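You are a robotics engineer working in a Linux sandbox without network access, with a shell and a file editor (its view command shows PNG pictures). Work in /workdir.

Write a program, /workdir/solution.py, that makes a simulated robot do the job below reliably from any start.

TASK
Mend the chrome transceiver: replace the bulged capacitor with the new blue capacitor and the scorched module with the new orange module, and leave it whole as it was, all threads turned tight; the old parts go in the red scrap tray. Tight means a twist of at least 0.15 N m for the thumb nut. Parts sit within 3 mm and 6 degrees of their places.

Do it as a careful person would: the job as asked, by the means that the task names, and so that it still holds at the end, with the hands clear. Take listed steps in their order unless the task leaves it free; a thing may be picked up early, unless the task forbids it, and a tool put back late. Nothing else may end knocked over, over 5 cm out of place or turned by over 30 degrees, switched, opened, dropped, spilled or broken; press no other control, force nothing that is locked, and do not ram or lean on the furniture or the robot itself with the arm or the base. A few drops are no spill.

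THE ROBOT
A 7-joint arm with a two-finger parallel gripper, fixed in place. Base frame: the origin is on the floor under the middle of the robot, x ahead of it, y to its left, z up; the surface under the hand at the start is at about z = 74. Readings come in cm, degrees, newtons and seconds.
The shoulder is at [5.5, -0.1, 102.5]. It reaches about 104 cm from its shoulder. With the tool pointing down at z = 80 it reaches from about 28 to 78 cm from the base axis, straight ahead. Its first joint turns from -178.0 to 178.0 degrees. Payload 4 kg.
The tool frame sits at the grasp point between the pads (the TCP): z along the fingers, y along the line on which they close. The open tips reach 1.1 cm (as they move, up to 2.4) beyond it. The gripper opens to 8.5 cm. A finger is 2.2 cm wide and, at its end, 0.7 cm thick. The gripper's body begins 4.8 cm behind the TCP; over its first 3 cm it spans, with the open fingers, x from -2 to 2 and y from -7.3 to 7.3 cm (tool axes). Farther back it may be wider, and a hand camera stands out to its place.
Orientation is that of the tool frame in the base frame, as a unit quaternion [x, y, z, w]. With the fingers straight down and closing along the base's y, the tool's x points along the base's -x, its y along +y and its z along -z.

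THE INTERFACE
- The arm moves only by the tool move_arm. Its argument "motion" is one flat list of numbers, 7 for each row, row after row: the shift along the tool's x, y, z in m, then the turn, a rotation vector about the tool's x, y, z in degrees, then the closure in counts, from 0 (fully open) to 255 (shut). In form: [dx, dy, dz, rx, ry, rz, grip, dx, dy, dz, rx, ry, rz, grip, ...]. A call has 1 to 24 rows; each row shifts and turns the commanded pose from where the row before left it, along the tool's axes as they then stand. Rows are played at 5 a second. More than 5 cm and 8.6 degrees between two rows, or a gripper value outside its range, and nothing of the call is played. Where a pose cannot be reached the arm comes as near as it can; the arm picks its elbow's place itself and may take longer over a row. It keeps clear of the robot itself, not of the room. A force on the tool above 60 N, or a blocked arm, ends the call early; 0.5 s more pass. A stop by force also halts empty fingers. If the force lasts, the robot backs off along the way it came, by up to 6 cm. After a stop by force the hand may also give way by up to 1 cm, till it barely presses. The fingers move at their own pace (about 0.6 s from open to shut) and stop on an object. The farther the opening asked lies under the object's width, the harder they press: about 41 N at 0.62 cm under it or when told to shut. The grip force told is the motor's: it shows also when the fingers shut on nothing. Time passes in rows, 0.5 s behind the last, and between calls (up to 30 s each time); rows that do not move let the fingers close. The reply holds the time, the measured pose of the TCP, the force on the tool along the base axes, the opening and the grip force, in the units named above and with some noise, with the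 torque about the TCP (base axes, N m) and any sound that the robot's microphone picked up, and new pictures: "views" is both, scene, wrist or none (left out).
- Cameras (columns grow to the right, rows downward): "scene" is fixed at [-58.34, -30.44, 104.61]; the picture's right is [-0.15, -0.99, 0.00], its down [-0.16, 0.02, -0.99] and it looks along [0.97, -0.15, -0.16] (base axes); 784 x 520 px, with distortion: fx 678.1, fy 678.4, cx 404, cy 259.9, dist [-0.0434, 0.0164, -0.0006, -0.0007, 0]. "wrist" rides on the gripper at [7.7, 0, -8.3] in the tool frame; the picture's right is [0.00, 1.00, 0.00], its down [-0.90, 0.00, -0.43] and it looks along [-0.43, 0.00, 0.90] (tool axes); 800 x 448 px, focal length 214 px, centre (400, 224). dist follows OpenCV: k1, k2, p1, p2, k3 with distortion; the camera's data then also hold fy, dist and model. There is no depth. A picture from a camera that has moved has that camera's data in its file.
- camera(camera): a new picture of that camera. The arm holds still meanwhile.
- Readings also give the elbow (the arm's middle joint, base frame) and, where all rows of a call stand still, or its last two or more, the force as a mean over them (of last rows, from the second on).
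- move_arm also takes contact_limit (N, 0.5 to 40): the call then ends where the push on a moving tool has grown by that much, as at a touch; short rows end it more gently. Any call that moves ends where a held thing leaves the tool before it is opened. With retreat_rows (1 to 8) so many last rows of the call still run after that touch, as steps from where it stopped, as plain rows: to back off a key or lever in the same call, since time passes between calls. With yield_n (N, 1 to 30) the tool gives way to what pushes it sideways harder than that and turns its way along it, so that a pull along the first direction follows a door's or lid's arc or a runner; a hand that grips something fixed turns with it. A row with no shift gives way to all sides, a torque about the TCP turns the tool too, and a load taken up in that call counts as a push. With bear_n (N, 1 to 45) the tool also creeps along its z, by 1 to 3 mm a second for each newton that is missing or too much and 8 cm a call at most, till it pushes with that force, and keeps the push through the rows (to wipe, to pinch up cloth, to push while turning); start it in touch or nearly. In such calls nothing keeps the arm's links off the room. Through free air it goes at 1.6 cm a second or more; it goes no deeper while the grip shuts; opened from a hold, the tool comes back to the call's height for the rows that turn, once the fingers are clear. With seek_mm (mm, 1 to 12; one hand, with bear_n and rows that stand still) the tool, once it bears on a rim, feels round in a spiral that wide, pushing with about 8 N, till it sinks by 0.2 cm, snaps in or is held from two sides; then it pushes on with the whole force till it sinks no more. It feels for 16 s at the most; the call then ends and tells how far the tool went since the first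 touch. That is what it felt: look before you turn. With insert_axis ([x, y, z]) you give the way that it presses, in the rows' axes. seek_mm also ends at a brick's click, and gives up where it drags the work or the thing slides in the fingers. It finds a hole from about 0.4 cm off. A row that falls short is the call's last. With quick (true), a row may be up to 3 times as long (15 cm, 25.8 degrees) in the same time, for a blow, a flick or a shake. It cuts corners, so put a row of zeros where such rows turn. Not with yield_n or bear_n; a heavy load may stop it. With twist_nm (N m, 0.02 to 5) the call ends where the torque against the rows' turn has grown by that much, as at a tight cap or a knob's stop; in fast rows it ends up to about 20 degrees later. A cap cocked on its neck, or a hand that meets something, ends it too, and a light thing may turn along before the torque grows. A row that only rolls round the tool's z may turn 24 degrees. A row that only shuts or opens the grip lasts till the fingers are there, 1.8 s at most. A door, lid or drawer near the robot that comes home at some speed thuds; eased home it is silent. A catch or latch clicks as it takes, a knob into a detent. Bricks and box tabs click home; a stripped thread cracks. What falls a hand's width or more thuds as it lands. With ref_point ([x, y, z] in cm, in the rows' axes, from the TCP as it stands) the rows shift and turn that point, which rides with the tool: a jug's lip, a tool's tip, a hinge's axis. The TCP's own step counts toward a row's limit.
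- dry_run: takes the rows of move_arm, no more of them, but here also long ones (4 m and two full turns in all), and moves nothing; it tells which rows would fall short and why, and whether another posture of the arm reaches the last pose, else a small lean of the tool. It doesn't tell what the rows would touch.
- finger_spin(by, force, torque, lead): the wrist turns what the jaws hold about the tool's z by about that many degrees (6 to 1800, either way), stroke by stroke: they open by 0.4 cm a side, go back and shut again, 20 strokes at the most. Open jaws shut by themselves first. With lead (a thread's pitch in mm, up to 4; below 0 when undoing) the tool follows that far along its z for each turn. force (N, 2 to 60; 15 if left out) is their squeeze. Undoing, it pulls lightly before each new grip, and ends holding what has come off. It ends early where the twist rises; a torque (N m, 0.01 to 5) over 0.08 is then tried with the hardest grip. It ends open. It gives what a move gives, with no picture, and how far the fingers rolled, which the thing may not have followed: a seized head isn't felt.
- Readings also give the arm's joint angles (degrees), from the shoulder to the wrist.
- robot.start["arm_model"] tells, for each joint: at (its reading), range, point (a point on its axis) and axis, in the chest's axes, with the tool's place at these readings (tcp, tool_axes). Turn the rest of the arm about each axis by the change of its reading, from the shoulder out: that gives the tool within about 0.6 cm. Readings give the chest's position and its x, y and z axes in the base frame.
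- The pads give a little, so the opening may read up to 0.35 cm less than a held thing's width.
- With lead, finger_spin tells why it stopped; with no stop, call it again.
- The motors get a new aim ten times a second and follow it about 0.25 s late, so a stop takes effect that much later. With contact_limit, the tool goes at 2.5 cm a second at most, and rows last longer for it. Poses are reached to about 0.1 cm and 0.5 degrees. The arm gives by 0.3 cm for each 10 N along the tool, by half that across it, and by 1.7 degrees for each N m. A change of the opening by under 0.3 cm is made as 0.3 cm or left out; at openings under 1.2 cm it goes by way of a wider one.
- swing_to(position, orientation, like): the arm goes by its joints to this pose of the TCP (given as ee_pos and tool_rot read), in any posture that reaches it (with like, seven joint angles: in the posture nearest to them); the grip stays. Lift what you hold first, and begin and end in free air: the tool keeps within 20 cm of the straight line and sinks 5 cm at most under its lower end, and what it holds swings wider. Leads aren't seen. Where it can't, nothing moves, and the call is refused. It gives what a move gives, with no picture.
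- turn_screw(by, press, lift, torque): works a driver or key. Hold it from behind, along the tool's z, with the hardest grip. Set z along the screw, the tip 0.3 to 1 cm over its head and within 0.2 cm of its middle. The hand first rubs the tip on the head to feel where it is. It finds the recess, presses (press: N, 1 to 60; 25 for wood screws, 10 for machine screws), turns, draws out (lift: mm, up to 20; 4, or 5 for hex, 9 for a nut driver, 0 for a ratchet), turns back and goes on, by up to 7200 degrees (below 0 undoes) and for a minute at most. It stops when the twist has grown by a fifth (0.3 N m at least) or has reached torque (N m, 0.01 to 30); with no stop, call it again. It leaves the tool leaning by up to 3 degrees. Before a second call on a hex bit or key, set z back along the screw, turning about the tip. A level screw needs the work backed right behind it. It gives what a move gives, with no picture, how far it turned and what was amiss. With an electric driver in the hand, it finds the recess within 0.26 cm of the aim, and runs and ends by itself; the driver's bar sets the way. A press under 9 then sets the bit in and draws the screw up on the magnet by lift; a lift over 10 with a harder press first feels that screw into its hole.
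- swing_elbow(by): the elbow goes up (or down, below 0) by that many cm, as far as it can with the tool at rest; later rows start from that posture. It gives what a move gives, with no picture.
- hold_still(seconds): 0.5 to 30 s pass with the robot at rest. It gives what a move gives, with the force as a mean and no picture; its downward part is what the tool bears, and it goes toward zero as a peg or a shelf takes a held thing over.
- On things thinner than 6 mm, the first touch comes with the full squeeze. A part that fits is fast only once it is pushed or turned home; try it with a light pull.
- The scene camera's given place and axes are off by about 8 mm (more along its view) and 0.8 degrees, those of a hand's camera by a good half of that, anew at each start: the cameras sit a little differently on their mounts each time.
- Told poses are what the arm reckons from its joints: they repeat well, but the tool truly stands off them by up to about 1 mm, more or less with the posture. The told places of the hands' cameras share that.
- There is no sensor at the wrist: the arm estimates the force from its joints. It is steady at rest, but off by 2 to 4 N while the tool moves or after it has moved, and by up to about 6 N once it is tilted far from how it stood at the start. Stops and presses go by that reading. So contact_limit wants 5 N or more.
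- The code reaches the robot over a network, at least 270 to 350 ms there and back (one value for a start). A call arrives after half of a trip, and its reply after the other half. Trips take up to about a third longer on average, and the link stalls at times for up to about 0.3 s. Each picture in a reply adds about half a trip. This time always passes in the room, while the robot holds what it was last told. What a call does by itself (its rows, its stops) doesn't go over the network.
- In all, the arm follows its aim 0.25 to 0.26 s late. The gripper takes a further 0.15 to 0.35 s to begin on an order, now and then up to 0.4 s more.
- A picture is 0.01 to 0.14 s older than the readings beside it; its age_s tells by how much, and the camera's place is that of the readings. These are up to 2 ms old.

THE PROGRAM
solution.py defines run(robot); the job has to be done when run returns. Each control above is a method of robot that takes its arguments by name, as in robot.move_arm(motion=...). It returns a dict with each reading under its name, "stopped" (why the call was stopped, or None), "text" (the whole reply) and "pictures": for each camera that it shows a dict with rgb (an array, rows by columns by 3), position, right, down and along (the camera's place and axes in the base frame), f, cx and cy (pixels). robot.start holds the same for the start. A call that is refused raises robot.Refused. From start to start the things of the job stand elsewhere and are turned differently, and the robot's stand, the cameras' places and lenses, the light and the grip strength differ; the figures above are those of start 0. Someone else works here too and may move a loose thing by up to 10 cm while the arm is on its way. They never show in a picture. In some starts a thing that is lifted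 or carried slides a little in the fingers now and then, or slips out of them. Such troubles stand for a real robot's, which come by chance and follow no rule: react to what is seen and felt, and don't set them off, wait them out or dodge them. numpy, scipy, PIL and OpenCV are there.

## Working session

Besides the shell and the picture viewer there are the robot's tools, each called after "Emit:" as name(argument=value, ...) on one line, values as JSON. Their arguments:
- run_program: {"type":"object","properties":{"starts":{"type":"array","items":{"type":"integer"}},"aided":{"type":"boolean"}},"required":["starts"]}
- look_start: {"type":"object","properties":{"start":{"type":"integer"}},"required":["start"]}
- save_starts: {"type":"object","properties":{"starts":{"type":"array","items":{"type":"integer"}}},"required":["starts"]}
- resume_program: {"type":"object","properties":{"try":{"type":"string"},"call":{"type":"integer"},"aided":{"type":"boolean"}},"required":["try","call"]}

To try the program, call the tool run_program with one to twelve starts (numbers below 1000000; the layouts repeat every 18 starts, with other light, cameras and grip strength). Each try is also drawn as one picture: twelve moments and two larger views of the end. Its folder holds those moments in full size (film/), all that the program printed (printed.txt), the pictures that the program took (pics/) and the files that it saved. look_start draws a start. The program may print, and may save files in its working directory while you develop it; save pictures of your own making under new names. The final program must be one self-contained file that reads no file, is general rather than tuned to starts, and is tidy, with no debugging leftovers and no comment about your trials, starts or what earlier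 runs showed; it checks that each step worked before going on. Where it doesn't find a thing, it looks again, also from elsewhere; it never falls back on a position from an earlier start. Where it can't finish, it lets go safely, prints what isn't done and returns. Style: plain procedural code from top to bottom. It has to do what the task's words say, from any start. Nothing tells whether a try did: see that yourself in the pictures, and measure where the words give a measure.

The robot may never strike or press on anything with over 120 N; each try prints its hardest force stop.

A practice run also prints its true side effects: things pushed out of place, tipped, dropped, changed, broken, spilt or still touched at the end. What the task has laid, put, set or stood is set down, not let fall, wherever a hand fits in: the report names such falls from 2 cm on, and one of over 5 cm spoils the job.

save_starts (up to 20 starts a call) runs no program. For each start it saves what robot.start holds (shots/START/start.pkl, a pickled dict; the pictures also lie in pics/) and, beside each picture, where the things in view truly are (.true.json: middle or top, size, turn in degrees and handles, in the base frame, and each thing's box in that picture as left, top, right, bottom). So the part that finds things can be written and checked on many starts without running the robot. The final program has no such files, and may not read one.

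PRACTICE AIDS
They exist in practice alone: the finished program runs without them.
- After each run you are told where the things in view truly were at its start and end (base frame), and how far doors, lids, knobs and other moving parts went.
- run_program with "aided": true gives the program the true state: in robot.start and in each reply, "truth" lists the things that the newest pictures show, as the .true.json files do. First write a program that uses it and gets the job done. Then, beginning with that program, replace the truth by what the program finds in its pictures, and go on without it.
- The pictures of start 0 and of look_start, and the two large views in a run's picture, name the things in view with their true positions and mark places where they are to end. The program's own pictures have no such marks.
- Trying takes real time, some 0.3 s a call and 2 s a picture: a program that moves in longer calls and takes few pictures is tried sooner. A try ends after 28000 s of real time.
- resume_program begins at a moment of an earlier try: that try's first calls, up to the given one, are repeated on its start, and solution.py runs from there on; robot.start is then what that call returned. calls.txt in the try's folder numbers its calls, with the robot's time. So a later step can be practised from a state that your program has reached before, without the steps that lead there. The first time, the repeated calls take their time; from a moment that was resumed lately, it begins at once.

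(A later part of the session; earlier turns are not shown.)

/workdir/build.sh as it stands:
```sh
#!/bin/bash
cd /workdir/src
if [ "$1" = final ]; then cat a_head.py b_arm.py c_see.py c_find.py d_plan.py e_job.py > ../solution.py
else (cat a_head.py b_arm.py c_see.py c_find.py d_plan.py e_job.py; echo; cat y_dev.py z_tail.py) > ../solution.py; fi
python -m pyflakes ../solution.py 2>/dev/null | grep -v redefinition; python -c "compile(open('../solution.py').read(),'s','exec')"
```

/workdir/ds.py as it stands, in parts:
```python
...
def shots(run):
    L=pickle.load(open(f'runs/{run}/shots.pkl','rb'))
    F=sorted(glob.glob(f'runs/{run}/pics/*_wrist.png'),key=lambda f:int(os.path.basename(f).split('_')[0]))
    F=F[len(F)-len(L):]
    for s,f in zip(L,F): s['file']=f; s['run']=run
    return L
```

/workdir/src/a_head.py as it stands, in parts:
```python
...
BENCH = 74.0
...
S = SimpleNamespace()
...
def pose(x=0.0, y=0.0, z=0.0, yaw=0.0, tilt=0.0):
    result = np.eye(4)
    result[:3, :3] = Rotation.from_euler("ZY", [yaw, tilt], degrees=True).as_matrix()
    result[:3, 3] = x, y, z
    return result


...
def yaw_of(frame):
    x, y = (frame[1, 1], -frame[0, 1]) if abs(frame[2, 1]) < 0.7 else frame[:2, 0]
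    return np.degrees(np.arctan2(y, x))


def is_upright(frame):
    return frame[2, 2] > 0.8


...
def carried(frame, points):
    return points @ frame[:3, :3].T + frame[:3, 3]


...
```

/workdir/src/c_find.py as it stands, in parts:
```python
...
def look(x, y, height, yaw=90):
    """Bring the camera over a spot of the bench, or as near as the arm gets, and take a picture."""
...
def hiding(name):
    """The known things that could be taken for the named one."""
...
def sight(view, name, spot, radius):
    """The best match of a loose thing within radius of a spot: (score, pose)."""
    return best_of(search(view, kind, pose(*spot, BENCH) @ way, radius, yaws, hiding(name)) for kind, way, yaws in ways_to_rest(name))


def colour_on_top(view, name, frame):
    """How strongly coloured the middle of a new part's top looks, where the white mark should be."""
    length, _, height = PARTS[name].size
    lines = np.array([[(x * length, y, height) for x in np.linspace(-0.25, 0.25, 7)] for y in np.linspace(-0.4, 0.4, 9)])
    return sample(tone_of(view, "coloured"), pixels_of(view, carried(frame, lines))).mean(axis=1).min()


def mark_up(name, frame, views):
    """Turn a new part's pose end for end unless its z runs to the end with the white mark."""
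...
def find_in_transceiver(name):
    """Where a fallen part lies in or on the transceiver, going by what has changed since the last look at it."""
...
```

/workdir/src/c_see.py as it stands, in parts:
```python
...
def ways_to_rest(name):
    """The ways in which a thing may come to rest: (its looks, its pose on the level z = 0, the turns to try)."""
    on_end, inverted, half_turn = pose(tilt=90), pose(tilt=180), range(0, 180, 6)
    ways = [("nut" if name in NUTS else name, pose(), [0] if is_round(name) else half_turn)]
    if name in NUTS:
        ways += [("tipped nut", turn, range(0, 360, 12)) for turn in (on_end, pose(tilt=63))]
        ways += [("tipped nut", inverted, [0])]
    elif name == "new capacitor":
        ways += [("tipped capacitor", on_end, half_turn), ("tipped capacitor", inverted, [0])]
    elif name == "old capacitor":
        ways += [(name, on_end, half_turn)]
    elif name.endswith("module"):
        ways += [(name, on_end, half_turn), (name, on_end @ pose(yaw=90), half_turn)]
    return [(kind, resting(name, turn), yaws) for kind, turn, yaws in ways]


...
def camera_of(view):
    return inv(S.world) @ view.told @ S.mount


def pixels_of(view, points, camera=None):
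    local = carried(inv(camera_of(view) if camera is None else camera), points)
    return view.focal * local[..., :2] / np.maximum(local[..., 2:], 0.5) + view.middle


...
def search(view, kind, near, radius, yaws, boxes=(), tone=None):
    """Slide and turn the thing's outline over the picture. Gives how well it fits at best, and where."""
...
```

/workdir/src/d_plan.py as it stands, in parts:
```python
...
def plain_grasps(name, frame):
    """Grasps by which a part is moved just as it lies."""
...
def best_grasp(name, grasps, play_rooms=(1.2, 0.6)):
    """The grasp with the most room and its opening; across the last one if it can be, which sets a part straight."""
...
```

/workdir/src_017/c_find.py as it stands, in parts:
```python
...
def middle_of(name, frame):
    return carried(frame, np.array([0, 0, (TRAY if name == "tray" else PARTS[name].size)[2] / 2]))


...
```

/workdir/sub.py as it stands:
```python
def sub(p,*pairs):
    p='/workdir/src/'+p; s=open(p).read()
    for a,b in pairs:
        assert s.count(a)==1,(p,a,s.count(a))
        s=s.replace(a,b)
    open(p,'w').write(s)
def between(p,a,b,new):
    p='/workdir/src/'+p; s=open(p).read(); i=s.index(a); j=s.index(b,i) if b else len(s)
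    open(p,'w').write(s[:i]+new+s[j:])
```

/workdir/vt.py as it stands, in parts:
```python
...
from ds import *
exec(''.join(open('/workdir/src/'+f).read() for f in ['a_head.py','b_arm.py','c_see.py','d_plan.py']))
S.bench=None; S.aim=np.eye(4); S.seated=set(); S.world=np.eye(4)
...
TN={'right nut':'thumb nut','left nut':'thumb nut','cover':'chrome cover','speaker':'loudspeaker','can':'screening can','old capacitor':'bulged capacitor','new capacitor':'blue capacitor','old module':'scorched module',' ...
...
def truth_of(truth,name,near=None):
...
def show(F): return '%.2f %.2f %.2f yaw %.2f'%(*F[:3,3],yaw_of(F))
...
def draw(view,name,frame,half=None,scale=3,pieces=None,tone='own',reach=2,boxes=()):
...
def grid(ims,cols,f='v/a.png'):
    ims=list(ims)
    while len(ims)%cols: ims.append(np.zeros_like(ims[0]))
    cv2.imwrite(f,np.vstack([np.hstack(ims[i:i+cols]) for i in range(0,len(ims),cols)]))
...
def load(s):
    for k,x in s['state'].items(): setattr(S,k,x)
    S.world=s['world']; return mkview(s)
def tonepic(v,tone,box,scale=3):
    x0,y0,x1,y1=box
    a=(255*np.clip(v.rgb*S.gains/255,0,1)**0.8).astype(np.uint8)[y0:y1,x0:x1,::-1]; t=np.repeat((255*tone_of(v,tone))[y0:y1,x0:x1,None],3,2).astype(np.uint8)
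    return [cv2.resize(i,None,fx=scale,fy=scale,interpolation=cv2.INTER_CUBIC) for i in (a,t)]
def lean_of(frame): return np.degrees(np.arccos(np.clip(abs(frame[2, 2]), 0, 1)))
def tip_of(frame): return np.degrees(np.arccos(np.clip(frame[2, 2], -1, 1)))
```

```bash
cd /workdir && python - <<'EOF'
from sub import *
between('c_find.py','def measure(name, spot):','def guesses','''def pose_in(views, name, spot):
    """The pose of a thing near a spot, in the way of resting that fits the views best; None where none fits."""
    fits = []
    for kind, way, yaws in ways_to_rest(name):
        score, frame = best_of(search(view, kind, pose(*spot, BENCH) @ way, 2, yaws, hiding(name)) for view in views)
        if score > 0.5:
            frame, share = settle(views, name, kind, frame)
            if share > 0.5:
                fits.append((score + share, frame))
    return best_of(fits)[1] if fits else None


def measure(name, spot):
    """Take two close views of a thing near a spot. Gives its pose, or None where it is not there."""
    height = 30 if name == "cover" else 24
    first = look(spot[0] - 5, spot[1], height)
    score, frame = sight(first, name, spot, 12)
    if score < 0.4:
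        return None
    spot = middle_of(name, frame)[:2]
    second = look(spot[0] + 5, spot[1], height)
    if norm(camera_of(first)[:2, 3] - spot) > 8:
        first = look(spot[0] - 5, spot[1], height)
    frame = pose_in([first, second], name, spot)
    if frame is not None and name.startswith("new"):
        return mark_up(name, frame, [first, second])
    return frame


''')
EOF
cat > t9.py <<'EOF'
from vt import *
import sys
VERB='-v' in sys.argv
_settle=settle; _search=search
OUT=[]
def settle(views,name,kind,frame):
    r=_settle(views,name,kind,frame); OUT.append('%s/t%.0f %.2f+%.2f'%(kind[:8],tip_of(frame),LAST[0],r[1])); return r
LAST=[0]
_bo=best_of
def best_of(m):
    r=_bo(m); LAST[0]=r[0]; return r
def tmid(truth,name,near):
    c=[(norm(carried(inv(S.world),np.array(t['centre']))-near),t) for t in truth or [] if t['name']==TN[name] and 'centre' in t]
    if not c: return None,None
    t=min(c,key=lambda a:a[0])[1]
    return carried(inv(S.world),np.array(t['centre'])),t
for r in [a for a in sys.argv[1:] if a[0]!='-']:
    L=shots(r); seen=set()
    for a,b in zip(L,L[1:]):
        if not(a['tag'].startswith('measure') and b['tag'].startswith('measure') and a['name']==b['name'] and b['call']-a['call']<=3): continue
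        name=a['name']; va=load(a); vb=load(b)
        if name not in S.place: continue
        if camera_of(vb)[0,3]-camera_of(va)[0,3]<5: continue
        spot=middle_of(name,S.place[name])[:2]
        key=(name,*np.round(spot))
        if key in seen: continue
        seen.add(key); OUT.clear(); t0=time.process_time()
        sc,F=sight(va,name,spot,12)
        if sc<0.4: print(r,a['call'],name,'no sight %.2f'%sc); continue
        F=pose_in([va,vb],name,middle_of(name,F)[:2])
        if F is None: print(r,a['call'],name,'NONE %.2f'%sc,OUT); continue
        m=carried(F,np.array([0,0,2.2])) if name=='cover' else middle_of(name,F); c,t=tmid(b['truth'],name,m)
        col=''
        if name.startswith('new') and is_upright(F): col='col %.2f'%max(colour_on_top(v,name,F) for v in (va,vb))
        bad=c is None or abs(m-c).max()>0.2 or abs(t['tilt']-tip_of(F))>15 or (col and float(col[4:])>0.14)
        if bad or VERB or (len(OUT)>1 and 'nut' in name): print(r,a['call'],name,'BAD' if bad else 'ok',None if c is None else m-c,t and t['tilt'],'%.0f'%tip_of(F),col,OUT,'%.1fs'%(time.process_time()-t0))
EOF
python t9.py -v 023_start3 023_start5
```

```text
023_start3 22 tray ok [ 0.05 -0.16 -0.  ] 0 0  [] 0.4s
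023_start3 26 new module ok [-0.05 -0.05  0.  ] 0 0 col 0.01 [] 1.1s
023_start3 30 new capacitor ok [-0.15 -0.13 -0.  ] 90 90  [] 0.5s
023_start3 58 new capacitor ok [-0.04  0.   -0.  ] 0 0 col 0.11 [] 0.4s
023_start3 93 right nut ok [0.13 0.04 0.05] 0 0  [] 1.0s
023_start3 128 left nut ok [ 0.06 -0.04  0.05] 0 0  [] 1.6s
023_start3 147 cover ok [ 0.08  0.07 -0.  ] 0 0  [] 0.6s
023_start3 166 speaker ok [0.08 0.02 0.05] 0 0  [] 0.6s
023_start3 185 can ok [ 0.04 -0.    0.05] 0 0  [] 0.8s
023_start3 208 tray ok [ 0.05 -0.14 -0.  ] 0 0  [] 0.6s
023_start3 409 right nut BAD [-0.33 -0.01  0.05] 90 90  [] 1.6s
023_start5 22 tray ok [ 0.05  0.03 -0.  ] 0 0  [] 0.3s
023_start5 26 new module ok [ 0.02  0.03 -0.  ] 0 0 col 0.03 [] 1.1s
023_start5 30 new capacitor ok [-0.2   0.16 -0.  ] 90 90  [] 0.5s
023_start5 58 new capacitor ok [ 0.06  0.08 -0.  ] 0 0 col 0.09 [] 0.4s
023_start5 93 right nut ok [0.13 0.05 0.05] 0 0  [] 0.9s
023_start5 128 left nut ok [0.12 0.07 0.05] 0 0  [] 0.9s
023_start5 147 cover ok [ 0.04  0.09 -0.  ] 0 0  [] 0.4s
023_start5 166 speaker ok [0.07 0.01 0.05] 0 0  [] 0.4s
023_start5 185 can ok [0.13 0.09 0.05] 0 0  [] 0.4s
023_start5 327 can ok [0.09 0.12 0.05] 0 0  [] 0.9s
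```

```bash
cd /workdir && sed -i 's/^def tmid/import vt; vt.settle=settle; vt.best_of=best_of\ndef tmid/' t9.py && python t9.py -v 023_start3 | grep -E "nut|capac" && cat > t10.py <<'EOF'
from vt import *
L=shots('023_start3'); ims=[]
for c0,c1 in ((371,373),(409,411)):
    a,b=[s for s in L if s['call'] in(c0,c1)]
    va,vb=load(a),load(b); name='right nut'
    sc,F=sight(va,name,middle_of(name,S.place[name])[:2],12); F=pose_in([va,vb],name,middle_of(name,F)[:2])
    T,t=truth_of(b['truth'],name,F); print(sc,F[:3,2],middle_of(name,F),carried(inv(S.world),np.array(t['centre'])),t)
    for v in (va,vb): ims.append(draw(v,'tipped nut',F,half=26,scale=2))
grid(ims,4)
EOF
python t10.py
```

```text
023_start3 30 new capacitor ok [-0.15 -0.13 -0.  ] 90 90  ['tipped c/t90 0.88+0.92', 'tipped c/t180 0.81+0.63'] 0.7s
023_start3 58 new capacitor ok [-0.04  0.   -0.  ] 0 0 col 0.11 ['new capa/t0 0.86+1.00'] 0.5s
023_start3 93 right nut ok [0.13 0.04 0.05] 0 0  ['nut/t0 0.93+0.98', 'tipped n/t90 0.81+0.43', 'tipped n/t63 0.83+0.31', 'tipped n/t180 0.92+0.57'] 0.9s
023_start3 128 left nut ok [ 0.06 -0.04  0.05] 0 0  ['nut/t0 0.93+0.92', 'tipped n/t90 0.81+0.47', 'tipped n/t63 0.82+0.30', 'tipped n/t180 0.92+0.58'] 0.9s
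023_start3 409 right nut BAD [-0.33 -0.01  0.05] 90 90  ['nut/t0 0.76+0.37', 'tipped n/t90 0.81+0.57', 'tipped n/t63 0.69+0.47', 'tipped n/t180 0.78+0.50'] 0.9s
0.8717853426933289 [0.75 0.66 0.  ] [-20.62   8.25  75.35] [-20.35   8.22  75.3 ] {'name': 'thumb nut', 'centre': [63.2, -41.6, 75.3], 'size': [2.7, 2.7, 2.5], 'yaw': 108.0, 'tilt': 90, 'foot_top_z': [73.6, 77.0]}
0.813277006149292 [0.76 0.65 0.  ] [-17.48  -0.06  75.35] [-17.15  -0.05  75.3 ] {'name': 'thumb nut', 'centre': [55.1, -38.0, 75.3], 'size': [2.7, 2.7, 2.5], 'yaw': 105.0, 'tilt': 90, 'foot_top_z': [73.6, 77.0]}
```

View /workdir/v/a.png

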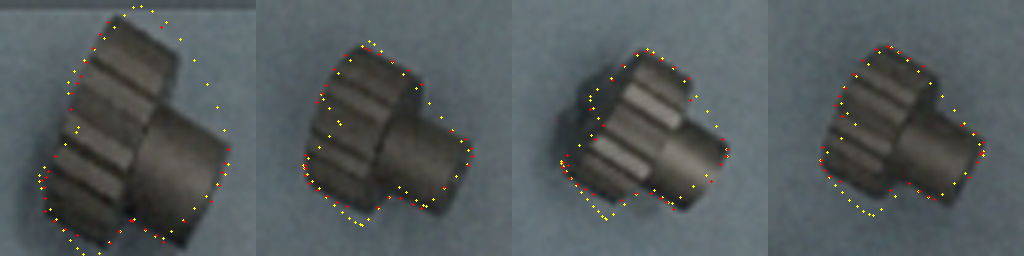

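```bash
cd /workdir && python - <<'EOF'
from sub import *
sub('c_see.py',('''        ways += [("tipped nut", turn, range(0, 360, 12)) for turn in (on_end, pose(tilt=63))]
        ways += [("tipped nut", inverted, [0])]
''','''        ways += [("tipped nut", inverted, [0])]
        ways += [("tipped nut", turn, [yaw - 15, yaw, yaw + 15]) for turn in (on_end, pose(tilt=63)) for yaw in range(0, 360, 45)]
'''))
sub('c_find.py',('''            if share > 0.5:
                fits.append((score + share, frame))
''','''            if min(score, share) > 0.85:
                return frame
            if share > 0.5:
                fits.append((score + share, frame))
'''))
EOF
python t9.py -v 023_start3 | grep -E "nut|capac"; python t10.py
```

```text
023_start3 30 new capacitor ok [-0.15 -0.13 -0.  ] 90 90  ['tipped c/t90 0.88+0.92'] 0.5s
023_start3 58 new capacitor ok [-0.04  0.   -0.  ] 0 0 col 0.11 ['new capa/t0 0.86+1.00'] 0.4s
023_start3 93 right nut ok [0.13 0.04 0.05] 0 0  ['nut/t0 0.93+0.98'] 0.6s
023_start3 128 left nut ok [ 0.06 -0.04  0.05] 0 0  ['nut/t0 0.93+0.92'] 0.5s
023_start3 409 right nut ok [0.06 0.05 0.05] 90 90  ['nut/t0 0.75+0.37', 'tipped n/t180 0.78+0.50', 'tipped n/t90 0.75+0.58', 'tipped n/t90 0.80+0.56', 'tipped n/t90 0.62+0.30', 'tipped n/t90 0.77+0.94', 'tipped n/t90 0.59+0.93', 'tipped n/t90 0.68+0.51', 'tipped n/t90 0.80+0.42', 'tipped n/t90 0.69+0.32', 'tipped n/t63 0.69+0.43', 'tipped n/t63 0.69+0.51', 'tipped n/t63 0.65+0.29', 'tipped n/t63 0.67+0.69', 'tipped n/t63 0.65+0.70', 'tipped n/t63 0.66+0.42', 'tipped n/t63 0.68+0.41', 'tipped n/t63 0.67+0.37'] 2.5s
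0.8712927103042603 [-0.89  0.45  0.  ] [-20.25   8.24  75.35] [-20.35   8.22  75.3 ] {'name': 'thumb nut', 'centre': [63.2, -41.6, 75.3], 'size': [2.7, 2.7, 2.5], 'yaw': 108.0, 'tilt': 90, 'foot_top_z': [73.6, 77.0]}
0.820976972579956 [-0.87  0.5   0.  ] [-17.09   0.    75.35] [-17.15  -0.05  75.3 ] {'name': 'thumb nut', 'centre': [55.1, -38.0, 75.3], 'size': [2.7, 2.7, 2.5], 'yaw': 105.0, 'tilt': 90, 'foot_top_z': [73.6, 77.0]}
```

View /workdir/v/a.png

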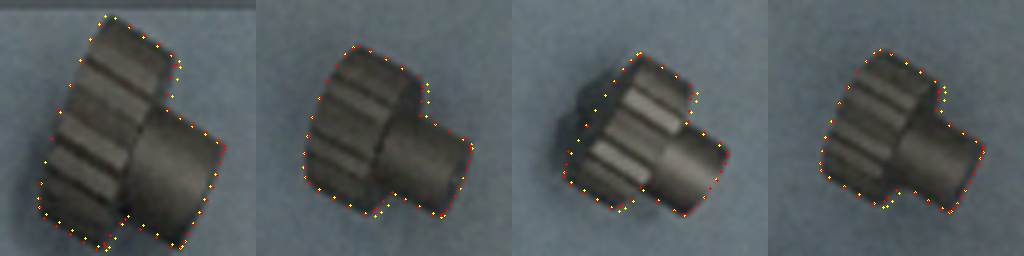

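```bash
cd /workdir && (python t9.py 017_start{1,2,3,4,5,6,7,8,9,10,11,12} > /tmp/o1 2>&1 & python t9.py 023_start{5,8,11,12,14,17,18,24} 016_start{3,6,13} > /tmp/o2 2>&1; wait); cut -c1-230 /tmp/o1 /tmp/o2
```

```text
017_start1 31 new capacitor BAD [-0.38  0.06  0.  ] 90 90  ['tipped c/t90 0.88+0.83', 'tipped c/t180 0.79+0.60'] 0.5s
017_start1 96 right nut ok [-0.15  0.05  0.05] 0 0  ['nut/t0 0.93+0.85', 'tipped n/t180 0.92+0.68', 'tipped n/t90 0.80+0.46', 'tipped n/t90 0.82+0.44', 'tipped n/t90 0.81+0.39', 'tipped n/t90 0.81+0.37', 'tipped n/t90 0.55+0.43', 
017_start2 29 new capacitor BAD [-0.21  0.03 -0.  ] 90 90  ['tipped c/t90 0.77+0.65', 'tipped c/t180 0.68+0.65'] 0.5s
017_start2 182 left nut ok [0.07 0.06 0.05] 0 0  ['nut/t0 0.92+0.85', 'tipped n/t180 0.91+0.45', 'tipped n/t90 0.80+0.46', 'tipped n/t90 0.83+0.41', 'tipped n/t90 0.81+0.42', 'tipped n/t90 0.80+0.43', 'tipped n/t90 0.53+0.52', 'ti
017_start4 25 new module BAD [ 0.22 -0.15 -0.  ] 0 0 col 0.01 ['new modu/t0 0.92+0.58', 'new modu/t90 0.83+0.42', 'new modu/t90 0.88+0.35'] 1.1s
017_start4 29 new capacitor BAD [ 0.36 -0.31 -0.  ] 90 90  ['tipped c/t90 0.82+0.85', 'tipped c/t180 0.75+0.54'] 0.5s
017_start4 94 right nut ok [ 0.18 -0.08  0.05] 0 0  ['nut/t0 0.92+0.75', 'tipped n/t180 0.92+0.49', 'tipped n/t90 0.80+0.49', 'tipped n/t90 0.83+0.41', 'tipped n/t90 0.81+0.34', 'tipped n/t90 0.81+0.43', 'tipped n/t90 0.60+0.37', 
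017_start4 130 left nut ok [ 0.13 -0.04  0.05] 0 0  ['nut/t0 0.93+0.83', 'tipped n/t180 0.92+0.55', 'tipped n/t90 0.80+0.45', 'tipped n/t90 0.82+0.44', 'tipped n/t90 0.81+0.36', 'tipped n/t90 0.80+0.42', 'tipped n/t90 0.53+0.37', 
017_start4 150 cover BAD [0.28 0.01 0.  ] 0 0  ['cover/t0 0.92+0.79'] 0.4s
017_start4 170 speaker BAD [ 0.26 -0.11  0.05] 0 0  ['speaker/t0 0.87+0.94'] 0.4s
017_start5 29 new capacitor BAD [-0.22  0.14 -0.  ] 90 90  ['tipped c/t90 0.74+0.86', 'tipped c/t180 0.72+0.63'] 0.5s
017_start6 21 tray BAD [ 0.21 -0.07  0.  ] 0 0  ['tray/t0 0.92+0.83'] 0.3s
017_start6 219 can BAD [ 0.21 -0.01  0.05] 0 0  ['can/t0 0.88+0.94'] 0.6s
017_start7 132 left nut ok [-0.05 -0.07  0.05] 0 0  ['nut/t0 0.93+0.79', 'tipped n/t180 0.90+0.60', 'tipped n/t90 0.80+0.47', 'tipped n/t90 0.82+0.39', 'tipped n/t90 0.81+0.45', 'tipped n/t90 0.80+0.42', 'tipped n/t90 0.54+0.32', 
017_start8 31 new capacitor BAD [-0.28 -0.22 -0.  ] 90 90  ['tipped c/t90 0.76+0.81', 'tipped c/t180 0.67+0.52'] 0.6s
017_start10 150 cover BAD [ 0.22 -0.01  0.  ] 0 0  ['cover/t0 0.90+0.72'] 0.4s
017_start10 170 speaker BAD [0.22 0.1  0.05] 0 0  ['speaker/t0 0.90+0.96'] 0.5s
017_start11 94 right nut ok [-0.11 -0.01  0.05] 0 0  ['nut/t0 0.93+0.81', 'tipped n/t180 0.91+0.51', 'tipped n/t90 0.80+0.44', 'tipped n/t90 0.83+0.43', 'tipped n/t90 0.81+0.35', 'tipped n/t90 0.81+0.44', 'tipped n/t90 0.58+0.43',
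017_start12 23 tray BAD [ 0.24 -0.02  0.  ] 0 0  ['tray/t0 0.87+0.85'] 0.3s
017_start12 60 new capacitor BAD [ 0.22 -0.07  0.  ] 0 0 col 0.07 ['new capa/t0 0.90+1.00'] 0.3s
017_start12 96 right nut BAD [ 0.28 -0.01  0.05] 0 0  ['nut/t0 0.92+0.96'] 0.7s
017_start12 132 left nut ok [ 0.17 -0.01  0.05] 0 0  ['nut/t0 0.92+0.81', 'tipped n/t180 0.92+0.47', 'tipped n/t90 0.80+0.47', 'tipped n/t90 0.82+0.47', 'tipped n/t90 0.81+0.43', 'tipped n/t90 0.81+0.39', 'tipped n/t90 0.56+0.48',
017_start12 152 cover BAD [0.21 0.05 0.  ] 0 0  ['cover/t0 0.94+0.87'] 0.3s
017_start12 172 speaker BAD [ 0.28 -0.    0.05] 0 0  ['speaker/t0 0.88+0.88'] 0.3s
017_start12 192 can BAD [ 0.2  -0.07  0.05] 0 0  ['can/t0 0.90+0.91'] 0.4s
023_start8 30 new capacitor BAD [-0.3 -0.2 -0. ] 90 90  ['tipped c/t90 0.75+0.80', 'tipped c/t180 0.68+0.42'] 0.8s
023_start12 22 tray BAD [ 0.24 -0.05  0.  ] 0 0  ['tray/t0 0.87+0.84'] 0.4s
023_start12 26 new module BAD [ 0.21 -0.08  0.  ] 0 0 col 0.02 ['new modu/t0 0.92+0.91'] 0.7s
023_start12 93 right nut BAD [ 0.28 -0.02  0.05] 0 0  ['nut/t0 0.93+0.94'] 0.5s
023_start12 128 left nut BAD [0.26 0.04 0.05] 0 0  ['nut/t0 0.92+1.00'] 0.5s
023_start12 166 speaker BAD [ 0.21 -0.07  0.05] 0 0  ['speaker/t0 0.88+0.97'] 0.4s
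023_start12 263 new module BAD [ 0.2  -0.09  0.  ] 0 0 col 0.02 ['new modu/t0 0.92+0.85'] 1.0s
023_start14 22 tray BAD [-0.2 -0.1 -0. ] 0 0  ['tray/t0 0.90+0.87'] 0.4s
023_start14 30 new capacitor BAD [ 0.03 -0.29 -0.  ] 90 90  ['tipped c/t90 0.79+0.81', 'tipped c/t180 0.72+0.54'] 0.5s
023_start18 109 right nut ok [0.07 0.09 0.05] 0 0  ['nut/t0 0.93+0.79', 'tipped n/t180 0.92+0.60', 'tipped n/t90 0.80+0.53', 'tipped n/t90 0.82+0.33', 'tipped n/t90 0.81+0.41', 'tipped n/t90 0.81+0.43', 'tipped n/t90 0.53+0.48', '
023_start24 32 new capacitor BAD [-0.29  0.25 -0.06] 90 90  ['tipped c/t90 0.66+0.89', 'tipped c/t180 0.68+0.56'] 0.4s
023_start24 40 new capacitor BAD [-0.29  0.24 -0.02] 90 90  ['tipped c/t90 0.66+0.82', 'tipped c/t180 0.68+0.60'] 0.5s
023_start24 60 new capacitor BAD [-0.29  0.24  0.  ] 90 90  ['tipped c/t90 0.88+0.79', 'tipped c/t180 0.81+0.67'] 0.5s
016_start3 67 new capacitor BAD [-0.02 -0.24 -0.  ] 90 90  ['tipped c/t90 0.81+0.89', 'tipped c/t180 0.74+0.40'] 0.7s
```

```bash
cd /workdir && cat > t11.py <<'EOF'
from vt import *
import vt
exec(open('/workdir/src/e_job.py').read())
L=shots('023_start18')
print([(s['call'],s['tag'][:12]) for s in L if 285<s['call']<325])
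a=[s for s in L if s['call']==295][0]; b=[s for s in L if s['call']==310][0]
va=load(a); vb=load(b); print(show(a['tool']),show(b['tool']), S.seated)
S.chassis_view=va; vt.travel=lambda g:None; vt.snap=lambda:vb
name='new module'
t0=time.process_time(); F=find_in_transceiver(name); T,t=truth_of(b['truth'],name,F)
print(middle_of(name,F),F[:3,:3].round(1).tolist(),carried(inv(S.world),np.array(t['centre'])),t,time.process_time()-t0, yaw_of(S.world))
S.place[name]=F; S.pinched_along={}
g,o=best_grasp(name,list(plain_grasps(name,F)),(2.4,1.6,0.8)); print(show(g.goal),lean_of(g.goal),g.width,g.cost,o)
x,y=pixels_of(vb,middle_of(name,F)).astype(int)
ims=tonepic(vb,'changed',(x-100,y-80,x+100,y+80),2)
grid(ims+[cv2.resize(draw(vb,name,F,half=40),(400,320))],3)
EOF
python t11.py
```

```text
[(288, 'hand_log/tra'), (295, 'find_chassis'), (297, 'measure/loca'), (299, 'measure/loca'), (306, 'hand_log/tra'), (310, 'find_chassis'), (319, 'find_chassis')]
0.04 -6.80 92.91 yaw -90.28 -0.00 -6.83 92.92 yaw -89.82 {'new module', 'new capacitor'}
[-0.62  3.66 76.  ] [[-1.0, -0.0, -0.0], [-0.0, -0.0, 1.0], [-0.0, 1.0, 0.0]] [-0.58  3.75 76.  ] {'name': 'orange module', 'centre': [39.0, -45.4, 76.0], 'size': [3.0, 2.0, 2.4], 'yaw': -135.0, 'tilt': 90, 'foot_top_z': [75.0, 77.0]} 0.4713659819999999 -135.0547280383858
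-0.62 3.66 78.60 yaw -179.91 0.0 2.4000000000000004 1.5 3.2
```

View /workdir/v/a.png

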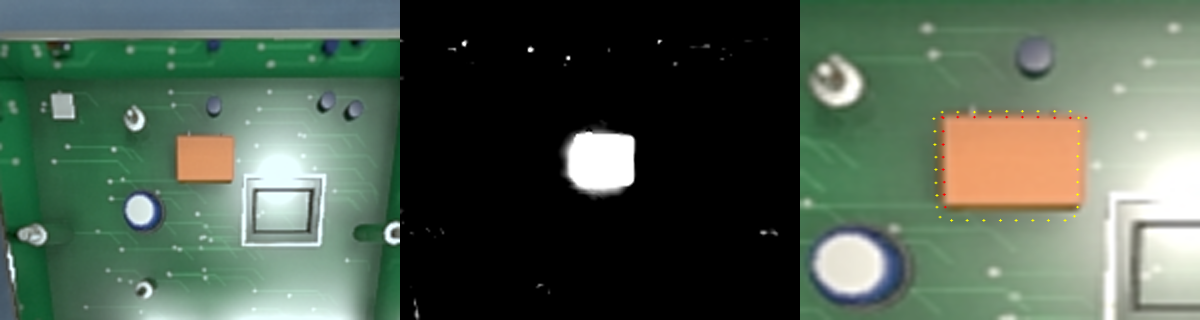

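```bash
cd /workdir && ./build.sh && grep -n "^FAULTS" solution.py
```

```text
1406:FAULTS=0.0
```

Emit:
run_program(starts=[3,18,8,13,15,16,0,6,1,2,4,7], aided=true)

```text
start 3: the program ran to its end; ended at 146 s after 58 calls; force stops 0; side effects: none; picture: runs/024_start3/film.png
truly, at the start (base frame, cm): chrome cover middle [43.0, -50.1, 81.0], turned -135.0 degrees; blue capacitor middle [55.6, -37.7, 74.9], turned -105.0 degrees; orange module middle [18.8, -52.2, 75.2], turned -111.0 degrees; thumb nut middle [49.2, -43.9, 81.4], turned -135.0 degrees; thumb nut middle [36.8, -56.3, 81.4], turned -135.0 degrees
truly, at the end (base frame, cm): chrome cover middle [43.0, -50.1, 81.0], turned -135.0 degrees; blue capacitor middle [55.6, -37.7, 74.9], turned -105.0 degrees; orange module middle [18.8, -52.2, 75.2], turned -111.0 degrees; thumb nut middle [49.2, -43.9, 81.4], turned -135.0 degrees; thumb nut middle [36.8, -56.3, 81.4], turned -135.0 degrees; red scrap tray top [31.0, -68.5, 74.4], turned -135.0 degrees; transceiver chassis middle [42.5, -49.6, 77.7], turned -135.0 degrees; transceiver leaflet middle [57.1, -73.0, 87.3], turned -131.0 degrees; red scrap tray middle [31.0, -68.5, 75.1], turned -135.0 degrees
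a place was out of reach: trying again
a place was out of reach: trying again
a place was out of reach: trying again
a place was out of reach: trying again
a place was out of reach: trying again
a place was out of reach: trying again
a place was out of reach: trying again
Giving up: a step failed again and again: stand_up new capacitor
Not done: the right nut is not fitted and checked
Not done: the left nut is not fitted and checked
Not done: the cover is not fitted and checked
Not done: the speaker is not fitted and checked
Not done: the can is not fitted and checked
Not done: the old capacitor is not in the scrap tray
Not done: the new capacitor is not fitted and checked
Not done: the old module is not in the scrap tray
Not done: the new module is not fitted and checked
sim 145.4 real 220 cpu 23

start 18: the program ran to its end; ended at 2030 s after 532 calls; force stops 0; side effects: none; picture: runs/024_start18/film.png
truly, at the start (base frame, cm): chrome cover middle [35.9, -43.0, 81.0], turned -135.0 degrees; blue capacitor middle [13.0, -44.6, 74.9], turned 133.0 degrees; orange module middle [26.3, -52.7, 75.2], turned 77.0 degrees; thumb nut middle [42.1, -36.8, 81.4], turned -135.0 degrees; thumb nut middle [29.7, -49.2, 81.4], turned -135.0 degrees; red scrap tray top [18.7, -59.4, 74.4], turned 58.0 degrees; transceiver chassis middle [35.5, -42.5, 77.7], turned -135.0 degrees; transceiver leaflet middle [56.5, -59.1, 87.3], turned -152.0 degrees
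truly, at the end (base frame, cm): chrome cover middle [36.0, -43.1, 81.0], turned -135.0 degrees; thumb nut middle [42.1, -36.8, 81.4], turned -71.0 degrees; thumb nut middle [29.7, -49.2, 81.4], turned 106.0 degrees; bulged capacitor middle [17.9, -60.6, 75.7], turned 148.0 degrees; scorched module middle [20.1, -57.5, 75.6], turned 58.0 degrees; red scrap tray top [18.7, -59.4, 74.4], turned 58.0 degrees; transceiver chassis middle [35.5, -42.5, 77.7], turned -135.0 degrees; transceiver leaflet middle [56.5, -59.1, 87.3], turned -152.0 degrees; red scrap tray middle [18.7, -59.4, 75.1], turned 58.0 degrees
the new module slipped out of the fingers: trying again
the fingers came down on something: trying again
sim 2029.5 real 2336 cpu 93

start 8: the program ran to its end; ended at 297 s after 107 calls; force stops 0; side effects: none; picture: runs/024_start8/film.png
truly, at the start (base frame, cm): chrome cover middle [50.1, -43.0, 81.0], turned -135.0 degrees; blue capacitor middle [25.3, -57.9, 74.9], turned -90.0 degrees; orange module middle [22.8, -48.2, 75.2], turned -84.0 degrees; thumb nut middle [56.3, -36.8, 81.4], turned -135.0 degrees; thumb nut middle [43.8, -49.2, 81.4], turned -135.0 degrees; red scrap tray top [39.9, -59.8, 74.4], turned 21.0 degrees; short bubble sheet middle [21.1, -68.5, 74.2], its own corners [[17.5, -55.0, 74.2], [7.6, -64.9, 74.2], [24.6, -81.9, 74.2], [34.5, -72.0, 74.2]], 100% lying open; red scrap tray middle [39.9, -59.8, 75.1], turned 21.0 degrees; transceiver chassis middle [49.6, -42.5, 77.7], turned -135.0 degrees
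truly, at the end (base frame, cm): chrome cover middle [50.1, -43.0, 81.0], turned -135.0 degrees; blue capacitor middle [43.5, -26.9, 74.9], turned 143.0 degrees; orange module middle [22.8, -48.2, 75.2], turned -84.0 degrees; thumb nut middle [56.3, -36.8, 81.4], turned -135.0 degrees; thumb nut middle [43.8, -49.2, 81.4], turned -135.0 degrees; red scrap tray top [39.9, -59.8, 74.4], turned 21.0 degrees; transceiver chassis middle [49.6, -42.5, 77.7], turned -135.0 degrees; red scrap tray middle [39.9, -59.8, 75.1], turned 21.0 degrees
the fingers did not get the new capacitor: trying again
a place was out of reach: trying again
a place was out of reach: trying again
a place was out of reach: trying again
a place was out of reach: trying again
a place was out of reach: trying again
a place was out of reach: trying again
Giving up: a step failed again and again: stand_up new capacitor
Not done: the right nut is not fitted and checked
Not done: the left nut is not fitted and checked
Not done: the cover is not fitted and checked
Not done: the speaker is not fitted and checked
Not done: the can is not fitted and checked
Not done: the old capacitor is not in the scrap tray
Not done: the new capacitor is not fitted and checked
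Not done: the old module is not in the scrap tray
Not done: the new module is not fitted and checked
sim 296.4 real 400 cpu 34

start 13: the program ran to its end; ended at 1977 s after 515 calls; force stops 0; side effects: none; picture: runs/024_start13/film.png
truly, at the start (base frame, cm): chrome cover middle [35.9, -43.0, 81.0], turned -135.0 degrees; blue capacitor middle [10.0, -57.6, 74.9], turned 8.0 degrees; orange module middle [6.8, -50.4, 75.2], turned -122.0 degrees; thumb nut middle [42.1, -36.8, 81.4], turned -135.0 degrees; thumb nut middle [29.7, -49.2, 81.4], turned -135.0 degrees; red scrap tray top [23.9, -61.4, 74.4], turned -135.0 degrees; short bubble sheet middle [6.9, -68.4, 74.2], its own corners [[3.4, -55.0, 74.2], [-6.5, -64.9, 74.2], [10.5, -81.9, 74.2], [20.4, -72.0, 74.2]], 100% lying open
truly, at the end (base frame, cm): chrome cover middle [36.0, -43.1, 81.0], turned 45.0 degrees; thumb nut middle [42.1, -36.8, 81.4], turned -72.0 degrees; thumb nut middle [29.7, -49.2, 81.4], turned 108.0 degrees; bulged capacitor middle [24.4, -61.1, 75.7], turned -15.0 degrees; scorched module middle [21.3, -63.8, 75.6], turned -135.0 degrees; red scrap tray top [23.9, -61.4, 74.4], turned -135.0 degrees; transceiver chassis middle [35.4, -42.5, 77.7], turned -135.0 degrees; transceiver leaflet middle [47.1, -68.6, 87.3], turned -126.0 degrees; red scrap tray middle [23.9, -61.4, 75.1], turned -135.0 degrees
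the cover slipped out of the fingers: trying again
sim 1977.3 real 2245 cpu 65

start 15: the program ran to its end; ended at 556 s after 222 calls; force stops 0; side effects: none; picture: runs/024_start15/film.png
truly, at the start (base frame, cm): chrome cover middle [50.1, -50.1, 81.0], turned -135.0 degrees; blue capacitor middle [18.7, -59.2, 74.9], turned -77.0 degrees; orange module middle [40.0, -40.6, 75.2], turned 61.0 degrees; thumb nut middle [56.3, -43.9, 81.4], turned -135.0 degrees; thumb nut middle [43.8, -56.3, 81.4], turned -135.0 degrees; red scrap tray top [40.5, -66.8, 74.4], turned 123.0 degrees
truly, at the end (base frame, cm): chrome cover middle [50.1, -50.1, 81.0], turned -135.0 degrees; blue capacitor middle [54.5, -24.5, 75.2], turned 84.0 degrees; orange module middle [40.0, -40.6, 75.2], turned 61.0 degrees; thumb nut middle [56.3, -43.9, 81.4], turned -135.0 degrees; thumb nut middle [43.8, -56.3, 81.4], turned -135.0 degrees; red scrap tray top [40.5, -66.8, 74.4], turned 123.0 degrees; transceiver chassis middle [49.6, -49.6, 77.7], turned -135.0 degrees
the new capacitor is nowhere to be seen: trying again
the new capacitor is nowhere to be seen: trying again
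the new capacitor is nowhere to be seen: trying again
the new capacitor is nowhere to be seen: trying again
the new capacitor is nowhere to be seen: trying again
the new capacitor is nowhere to be seen: trying again
the new capacitor is nowhere to be seen: trying again
Giving up: a step failed again and again: stand_up new capacitor
Not done: the right nut is not fitted and checked
Not done: the left nut is not fitted and checked
Not done: the cover is not fitted and checked
Not done: the speaker is not fitted and checked
Not done: the can is not fitted and checked
Not done: the old capacitor is not in the scrap tray
Not done: the new capacitor is not fitted and checked
Not done: the old module is not in the scrap tray
Not done: the new module is not fitted and checked
sim 555.5 real 731 cpu 69

start 16: the program ran to its end; ended at 688 s after 231 calls; force stops 0; side effects: none; picture: runs/024_start16/film.png
truly, at the start (base frame, cm): chrome cover middle [43.0, -43.0, 81.0], turned -135.0 degrees; blue capacitor middle [20.7, -61.0, 74.9], turned -44.0 degrees; orange module middle [27.9, -38.8, 75.2], turned 22.0 degrees; thumb nut middle [49.2, -36.8, 81.4], turned -135.0 degrees; thumb nut middle [36.8, -49.2, 81.4], turned -135.0 degrees; red scrap tray top [29.2, -58.1, 74.4], turned 132.0 degrees; transceiver chassis middle [42.5, -42.5, 77.7], turned -135.0 degrees; red scrap tray middle [29.2, -58.1, 75.1], turned 132.0 degrees
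truly, at the end (base frame, cm): chrome cover middle [43.0, -43.0, 81.0], turned -135.0 degrees; blue capacitor middle [17.0, -46.9, 74.9], turned -44.0 degrees; orange module middle [27.9, -38.8, 75.2], turned 22.0 degrees; thumb nut middle [49.2, -36.8, 81.4], turned -135.0 degrees; thumb nut middle [36.8, -49.2, 81.4], turned -135.0 degrees; red scrap tray top [29.2, -58.1, 74.4], turned 132.0 degrees; short bubble sheet middle [14.0, -68.5, 74.2], its own corners [[10.5, -55.0, 74.2], [0.6, -64.9, 74.2], [17.5, -81.9, 74.2], [27.4, -72.0, 74.2]], 100% lying open; red scrap tray middle [29.2, -58.1, 75.1], turned 132.0 degrees; long bubble sheet middle [-9.0, -91.4, 74.2], its own corners [[-32.3, -97.8, 74.2], [-15.4, -114.8, 74.2], [14.3, -85.1, 74.2], [-2.6, -68.1, 74.2]], 100% lying open; transceiver chassis middle [42.5, -42.5, 77.7], turned -135.0 degrees
the fingers did not get the new capacitor: trying again
a place was out of reach: trying again
a place was out of reach: trying again
a place was out of reach: trying again
a place was out of reach: trying again
a place was out of reach: trying again
a place was out of reach: trying again
Giving up: a step failed again and again: stand_up new capacitor
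Not done: the right nut is not fitted and checked
Not done: the left nut is not fitted and checked
Not done: the cover is not fitted and checked
Not done: the speaker is not fitted and checked
Not done: the can is not fitted and checked
Not done: the old capacitor is not in the scrap tray
Not done: the new capacitor is not fitted and checked
Not done: the old module is not in the scrap tray
Not done: the new module is not fitted and checked
sim 688.2 real 805 cpu 48

start 0: the program ran to its end; ended at 1851 s after 463 calls; force stops 0; side effects: none; picture: runs/024_start0/film.png
truly, at the start (base frame, cm): chrome cover middle [35.9, -43.0, 81.0], turned -135.0 degrees; blue capacitor middle [13.0, -44.6, 74.9], turned 133.0 degrees; orange module middle [26.3, -52.7, 75.2], turned 77.0 degrees; thumb nut middle [42.1, -36.8, 81.4], turned -135.0 degrees; thumb nut middle [29.7, -49.2, 81.4], turned -135.0 degrees; red scrap tray top [18.7, -59.4, 74.4], turned 58.0 degrees; red scrap tray middle [18.7, -59.4, 75.1], turned 58.0 degrees; transceiver chassis middle [35.5, -42.5, 77.7], turned -135.0 degrees; short bubble sheet middle [6.9, -68.4, 74.2], its own corners [[3.4, -55.0, 74.2], [-6.5, -64.9, 74.2], [10.4, -81.9, 74.2], [20.3, -72.0, 74.2]], 100% lying open
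truly, at the end (base frame, cm): chrome cover middle [36.0, -43.1, 81.0], turned -135.0 degrees; thumb nut middle [42.2, -36.8, 81.4], turned -73.0 degrees; thumb nut middle [29.7, -49.2, 81.4], turned 101.0 degrees; bulged capacitor middle [17.8, -60.6, 75.7], turned 148.0 degrees; scorched module middle [20.0, -57.4, 75.6], turned 58.0 degrees; red scrap tray top [18.7, -59.4, 74.4], turned 58.0 degrees; transceiver chassis middle [35.5, -42.5, 77.7], turned -135.0 degrees; transceiver leaflet middle [56.5, -59.1, 87.3], turned -152.0 degrees; red scrap tray middle [18.7, -59.4, 75.1], turned 58.0 degrees
the fingers did not get the new module: trying again
sim 1850.7 real 2090 cpu 75

start 6: the program ran to its end; ended at 1913 s after 508 calls; force stops 0; side effects: none; picture: runs/024_start6/film.png
truly, at the start (base frame, cm): chrome cover middle [43.0, -43.0, 81.0], turned -135.0 degrees; blue capacitor middle [21.0, -51.6, 75.4], turned 123.0 degrees; orange module middle [25.1, -44.1, 75.2], turned -66.0 degrees; thumb nut middle [49.2, -36.8, 81.4], turned -135.0 degrees; thumb nut middle [36.8, -49.2, 81.4], turned -135.0 degrees; red scrap tray top [31.3, -59.1, 74.4], turned -136.0 degrees; red scrap tray middle [31.3, -59.1, 75.1], turned -136.0 degrees; short bubble sheet middle [14.0, -68.4, 74.2], its own corners [[10.5, -55.0, 74.2], [0.6, -64.9, 74.2], [17.5, -81.9, 74.2], [27.4, -72.0, 74.2]], 100% lying open; transceiver chassis middle [42.5, -42.5, 77.7], turned -135.0 degrees
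truly, at the end (base frame, cm): chrome cover middle [43.1, -43.0, 81.0], turned -135.0 degrees; thumb nut middle [49.2, -36.7, 81.4], turned -56.0 degrees; thumb nut middle [36.8, -49.2, 81.4], turned 82.0 degrees; bulged capacitor middle [31.2, -57.2, 75.7], turned 135.0 degrees; scorched module middle [29.4, -60.9, 75.6], turned -136.0 degrees; red scrap tray top [31.3, -59.1, 74.4], turned -135.0 degrees; transceiver chassis middle [42.6, -42.5, 77.7], turned -135.0 degrees; transceiver leaflet middle [67.4, -60.3, 87.3], turned -127.0 degrees; red scrap tray middle [31.3, -59.1, 75.1], turned -135.0 degrees
sim 1912.5 real 2116 cpu 79

start 1: the program ran to its end; ended at 222 s after 89 calls; force stops 0; side effects: none; picture: runs/024_start1/film.png
truly, at the start (base frame, cm): chrome cover middle [43.0, -35.9, 81.0], turned -135.0 degrees; blue capacitor middle [31.4, -25.6, 74.9], turned -136.0 degrees; orange module middle [13.5, -47.5, 75.2], turned 123.0 degrees; thumb nut middle [49.2, -29.7, 81.4], turned -135.0 degrees; thumb nut middle [36.8, -42.1, 81.4], turned -135.0 degrees; red scrap tray top [30.6, -49.9, 74.4], turned -148.0 degrees; red scrap tray middle [30.6, -49.9, 75.1], turned -148.0 degrees; short bubble sheet middle [14.0, -61.4, 74.2], its own corners [[10.5, -47.9, 74.2], [0.6, -57.8, 74.2], [17.5, -74.8, 74.2], [27.4, -64.9, 74.2]], 100% lying open
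truly, at the end (base frame, cm): chrome cover middle [43.0, -35.9, 81.0], turned -135.0 degrees; blue capacitor middle [27.8, -31.5, 74.9], turned -41.0 degrees; orange module middle [13.5, -47.5, 75.2], turned 123.0 degrees; thumb nut middle [49.2, -29.7, 81.4], turned -135.0 degrees; thumb nut middle [36.8, -42.1, 81.4], turned -135.0 degrees; red scrap tray top [30.6, -49.9, 74.4], turned -148.0 degrees; transceiver chassis middle [42.5, -35.5, 77.7], turned -135.0 degrees; red scrap tray middle [30.6, -49.9, 75.1], turned -148.0 degrees; short bubble sheet middle [14.0, -61.4, 74.2], its own corners [[10.5, -47.9, 74.2], [0.6, -57.8, 74.2], [17.5, -74.8, 74.2], [27.4, -64.9, 74.2]], 100% lying open
the fingers did not get the new capacitor: trying again
a place was out of reach: trying again
a place was out of reach: trying again
a place was out of reach: trying again
a place was out of reach: trying again
a place was out of reach: trying again
a place was out of reach: trying again
Giving up: a step failed again and again: stand_up new capacitor
Not done: the right nut is not fitted and checked
Not done: the left nut is not fitted and checked
Not done: the cover is not fitted and checked
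Not done: the speaker is not fitted and checked
Not done: the can is not fitted and checked
Not done: the old capacitor is not in the scrap tray
Not done: the new capacitor is not fitted and checked
Not done: the old module is not in the scrap tray
Not done: the new module is not fitted and checked
sim 221.5 real 320 cpu 29

start 2: the program ran to its end; ended at 274 s after 72 calls; force stops 0; side effects: none; picture: runs/024_start2/film.png
truly, at the start (base frame, cm): chrome cover middle [43.0, -50.1, 81.0], turned -135.0 degrees; blue capacitor middle [25.1, -61.0, 74.9], turned -43.0 degrees; orange module middle [27.8, -45.1, 75.2], turned 149.0 degrees; thumb nut middle [49.2, -43.9, 81.4], turned -135.0 degrees; thumb nut middle [36.8, -56.3, 81.4], turned -135.0 degrees; red scrap tray top [31.0, -68.5, 74.4], turned -135.0 degrees; transceiver chassis middle [42.5, -49.6, 77.7], turned -135.0 degrees; red scrap tray middle [31.0, -68.5, 75.1], turned -135.0 degrees
truly, at the end (base frame, cm): chrome cover middle [43.0, -50.1, 81.0], turned -135.0 degrees; blue capacitor middle [25.1, -61.0, 74.9], turned -43.0 degrees; orange module middle [27.8, -45.1, 75.2], turned 149.0 degrees; thumb nut middle [49.2, -43.9, 81.4], turned -135.0 degrees; thumb nut middle [36.8, -56.3, 81.4], turned -135.0 degrees; red scrap tray top [31.0, -68.5, 74.4], turned -135.0 degrees; red scrap tray middle [31.0, -68.5, 75.1], turned -135.0 degrees; short bubble sheet middle [14.0, -75.5, 74.2], its own corners [[10.5, -62.1, 74.2], [0.6, -72.0, 74.2], [17.5, -89.0, 74.2], [27.4, -79.1, 74.2]], 100% lying open; transceiver chassis middle [42.5, -49.6, 77.7], turned -135.0 degrees
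a place was out of reach: trying again
a place was out of reach: trying again
a place was out of reach: trying again
a place was out of reach: trying again
a place was out of reach: trying again
a place was out of reach: trying again
a place was out of reach: trying again
Giving up: a step failed again and again: stand_up new capacitor
Not done: the right nut is not fitted and checked
Not done: the left nut is not fitted and checked
Not done: the cover is not fitted and checked
Not done: the speaker is not fitted and checked
Not done: the can is not fitted and checked
Not done: the old capacitor is not in the scrap tray
Not done: the new capacitor is not fitted and checked
Not done: the old module is not in the scrap tray
Not done: the new module is not fitted and checked
sim 273.9 real 348 cpu 28

start 4: the program ran to its end; ended at 215 s after 86 calls; force stops 0; side effects: none; picture: runs/024_start4/film.png
truly, at the start (base frame, cm): chrome cover middle [43.0, 50.1, 81.0], turned -45.0 degrees; blue capacitor middle [43.6, 28.6, 74.9], turned 81.0 degrees; orange module middle [59.0, 24.6, 75.2], turned 86.0 degrees; thumb nut middle [36.8, 56.3, 81.4], turned -45.0 degrees; thumb nut middle [49.2, 43.8, 81.4], turned -45.0 degrees; red scrap tray top [61.4, 38.0, 74.4], turned -45.0 degrees; short bubble sheet middle [68.4, 21.1, 74.2], its own corners [[55.0, 17.5, 74.2], [64.9, 7.6, 74.2], [81.9, 24.6, 74.2], [72.0, 34.5, 74.2]], 100% lying open; red scrap tray middle [61.4, 38.0, 75.1], turned -45.0 degrees
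truly, at the end (base frame, cm): chrome cover middle [43.0, 50.1, 81.0], turned -45.0 degrees; blue capacitor middle [36.4, 33.9, 74.9], turned -129.0 degrees; orange module middle [59.0, 24.6, 75.2], turned 86.0 degrees; thumb nut middle [36.8, 56.3, 81.4], turned -45.0 degrees; thumb nut middle [49.2, 43.8, 81.4], turned -45.0 degrees; red scrap tray top [61.4, 38.0, 74.4], turned -45.0 degrees; transceiver chassis middle [42.5, 49.6, 77.7], turned -45.0 degrees; red scrap tray middle [61.4, 38.0, 75.1], turned -45.0 degrees; short bubble sheet middle [68.4, 21.1, 74.2], its own corners [[55.0, 17.5, 74.2], [64.9, 7.6, 74.2], [81.9, 24.6, 74.2], [72.0, 34.5, 74.2]], 100% lying open
a place was out of reach: trying again
a place was out of reach: trying again
a place was out of reach: trying again
a place was out of reach: trying again
a place was out of reach: trying again
a place was out of reach: trying again
a place was out of reach: trying again
Giving up: a step failed again and again: stand_up new capacitor
Not done: the right nut is not fitted and checked
Not done: the left nut is not fitted and checked
Not done: the cover is not fitted and checked
Not done: the speaker is not fitted and checked
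Not done: the can is not fitted and checked
Not done: the old capacitor is not in the scrap tray
Not done: the new capacitor is not fitted and checked
Not done: the old module is not in the scrap tray
Not done: the new module is not fitted and checked
sim 215.3 real 286 cpu 32

start 7: the program ran to its end; ended at 1764 s after 424 calls; force stops 0; side effects: none; picture: runs/024_start7/film.png
truly, at the start (base frame, cm): chrome cover middle [39.4, -39.5, 81.0], turned -135.0 degrees; blue capacitor middle [12.2, -53.3, 74.9], turned 113.0 degrees; orange module middle [14.6, -42.1, 75.2], turned 99.0 degrees; thumb nut middle [45.7, -33.2, 81.4], turned -135.0 degrees; thumb nut middle [33.2, -45.7, 81.4], turned -135.0 degrees; red scrap tray top [24.8, -55.4, 74.4], turned 140.0 degrees; transceiver chassis middle [39.0, -39.0, 77.7], turned -135.0 degrees; red scrap tray middle [24.8, -55.4, 75.1], turned 140.0 degrees
truly, at the end (base frame, cm): chrome cover middle [39.3, -39.4, 81.0], turned -135.0 degrees; thumb nut middle [45.6, -33.3, 81.4], turned -65.0 degrees; thumb nut middle [33.2, -45.7, 81.4], turned -71.0 degrees; bulged capacitor middle [23.5, -54.2, 75.7], turned 49.0 degrees; scorched module middle [26.6, -57.0, 75.6], turned 140.0 degrees; red scrap tray top [24.8, -55.4, 74.4], turned 140.0 degrees; transceiver chassis middle [38.9, -39.0, 77.7], turned -135.0 degrees; transceiver leaflet middle [61.7, -49.2, 87.3], turned -144.0 degrees; red scrap tray middle [24.8, -55.4, 75.1], turned 140.0 degrees
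sim 1763.6 real 1945 cpu 71
```

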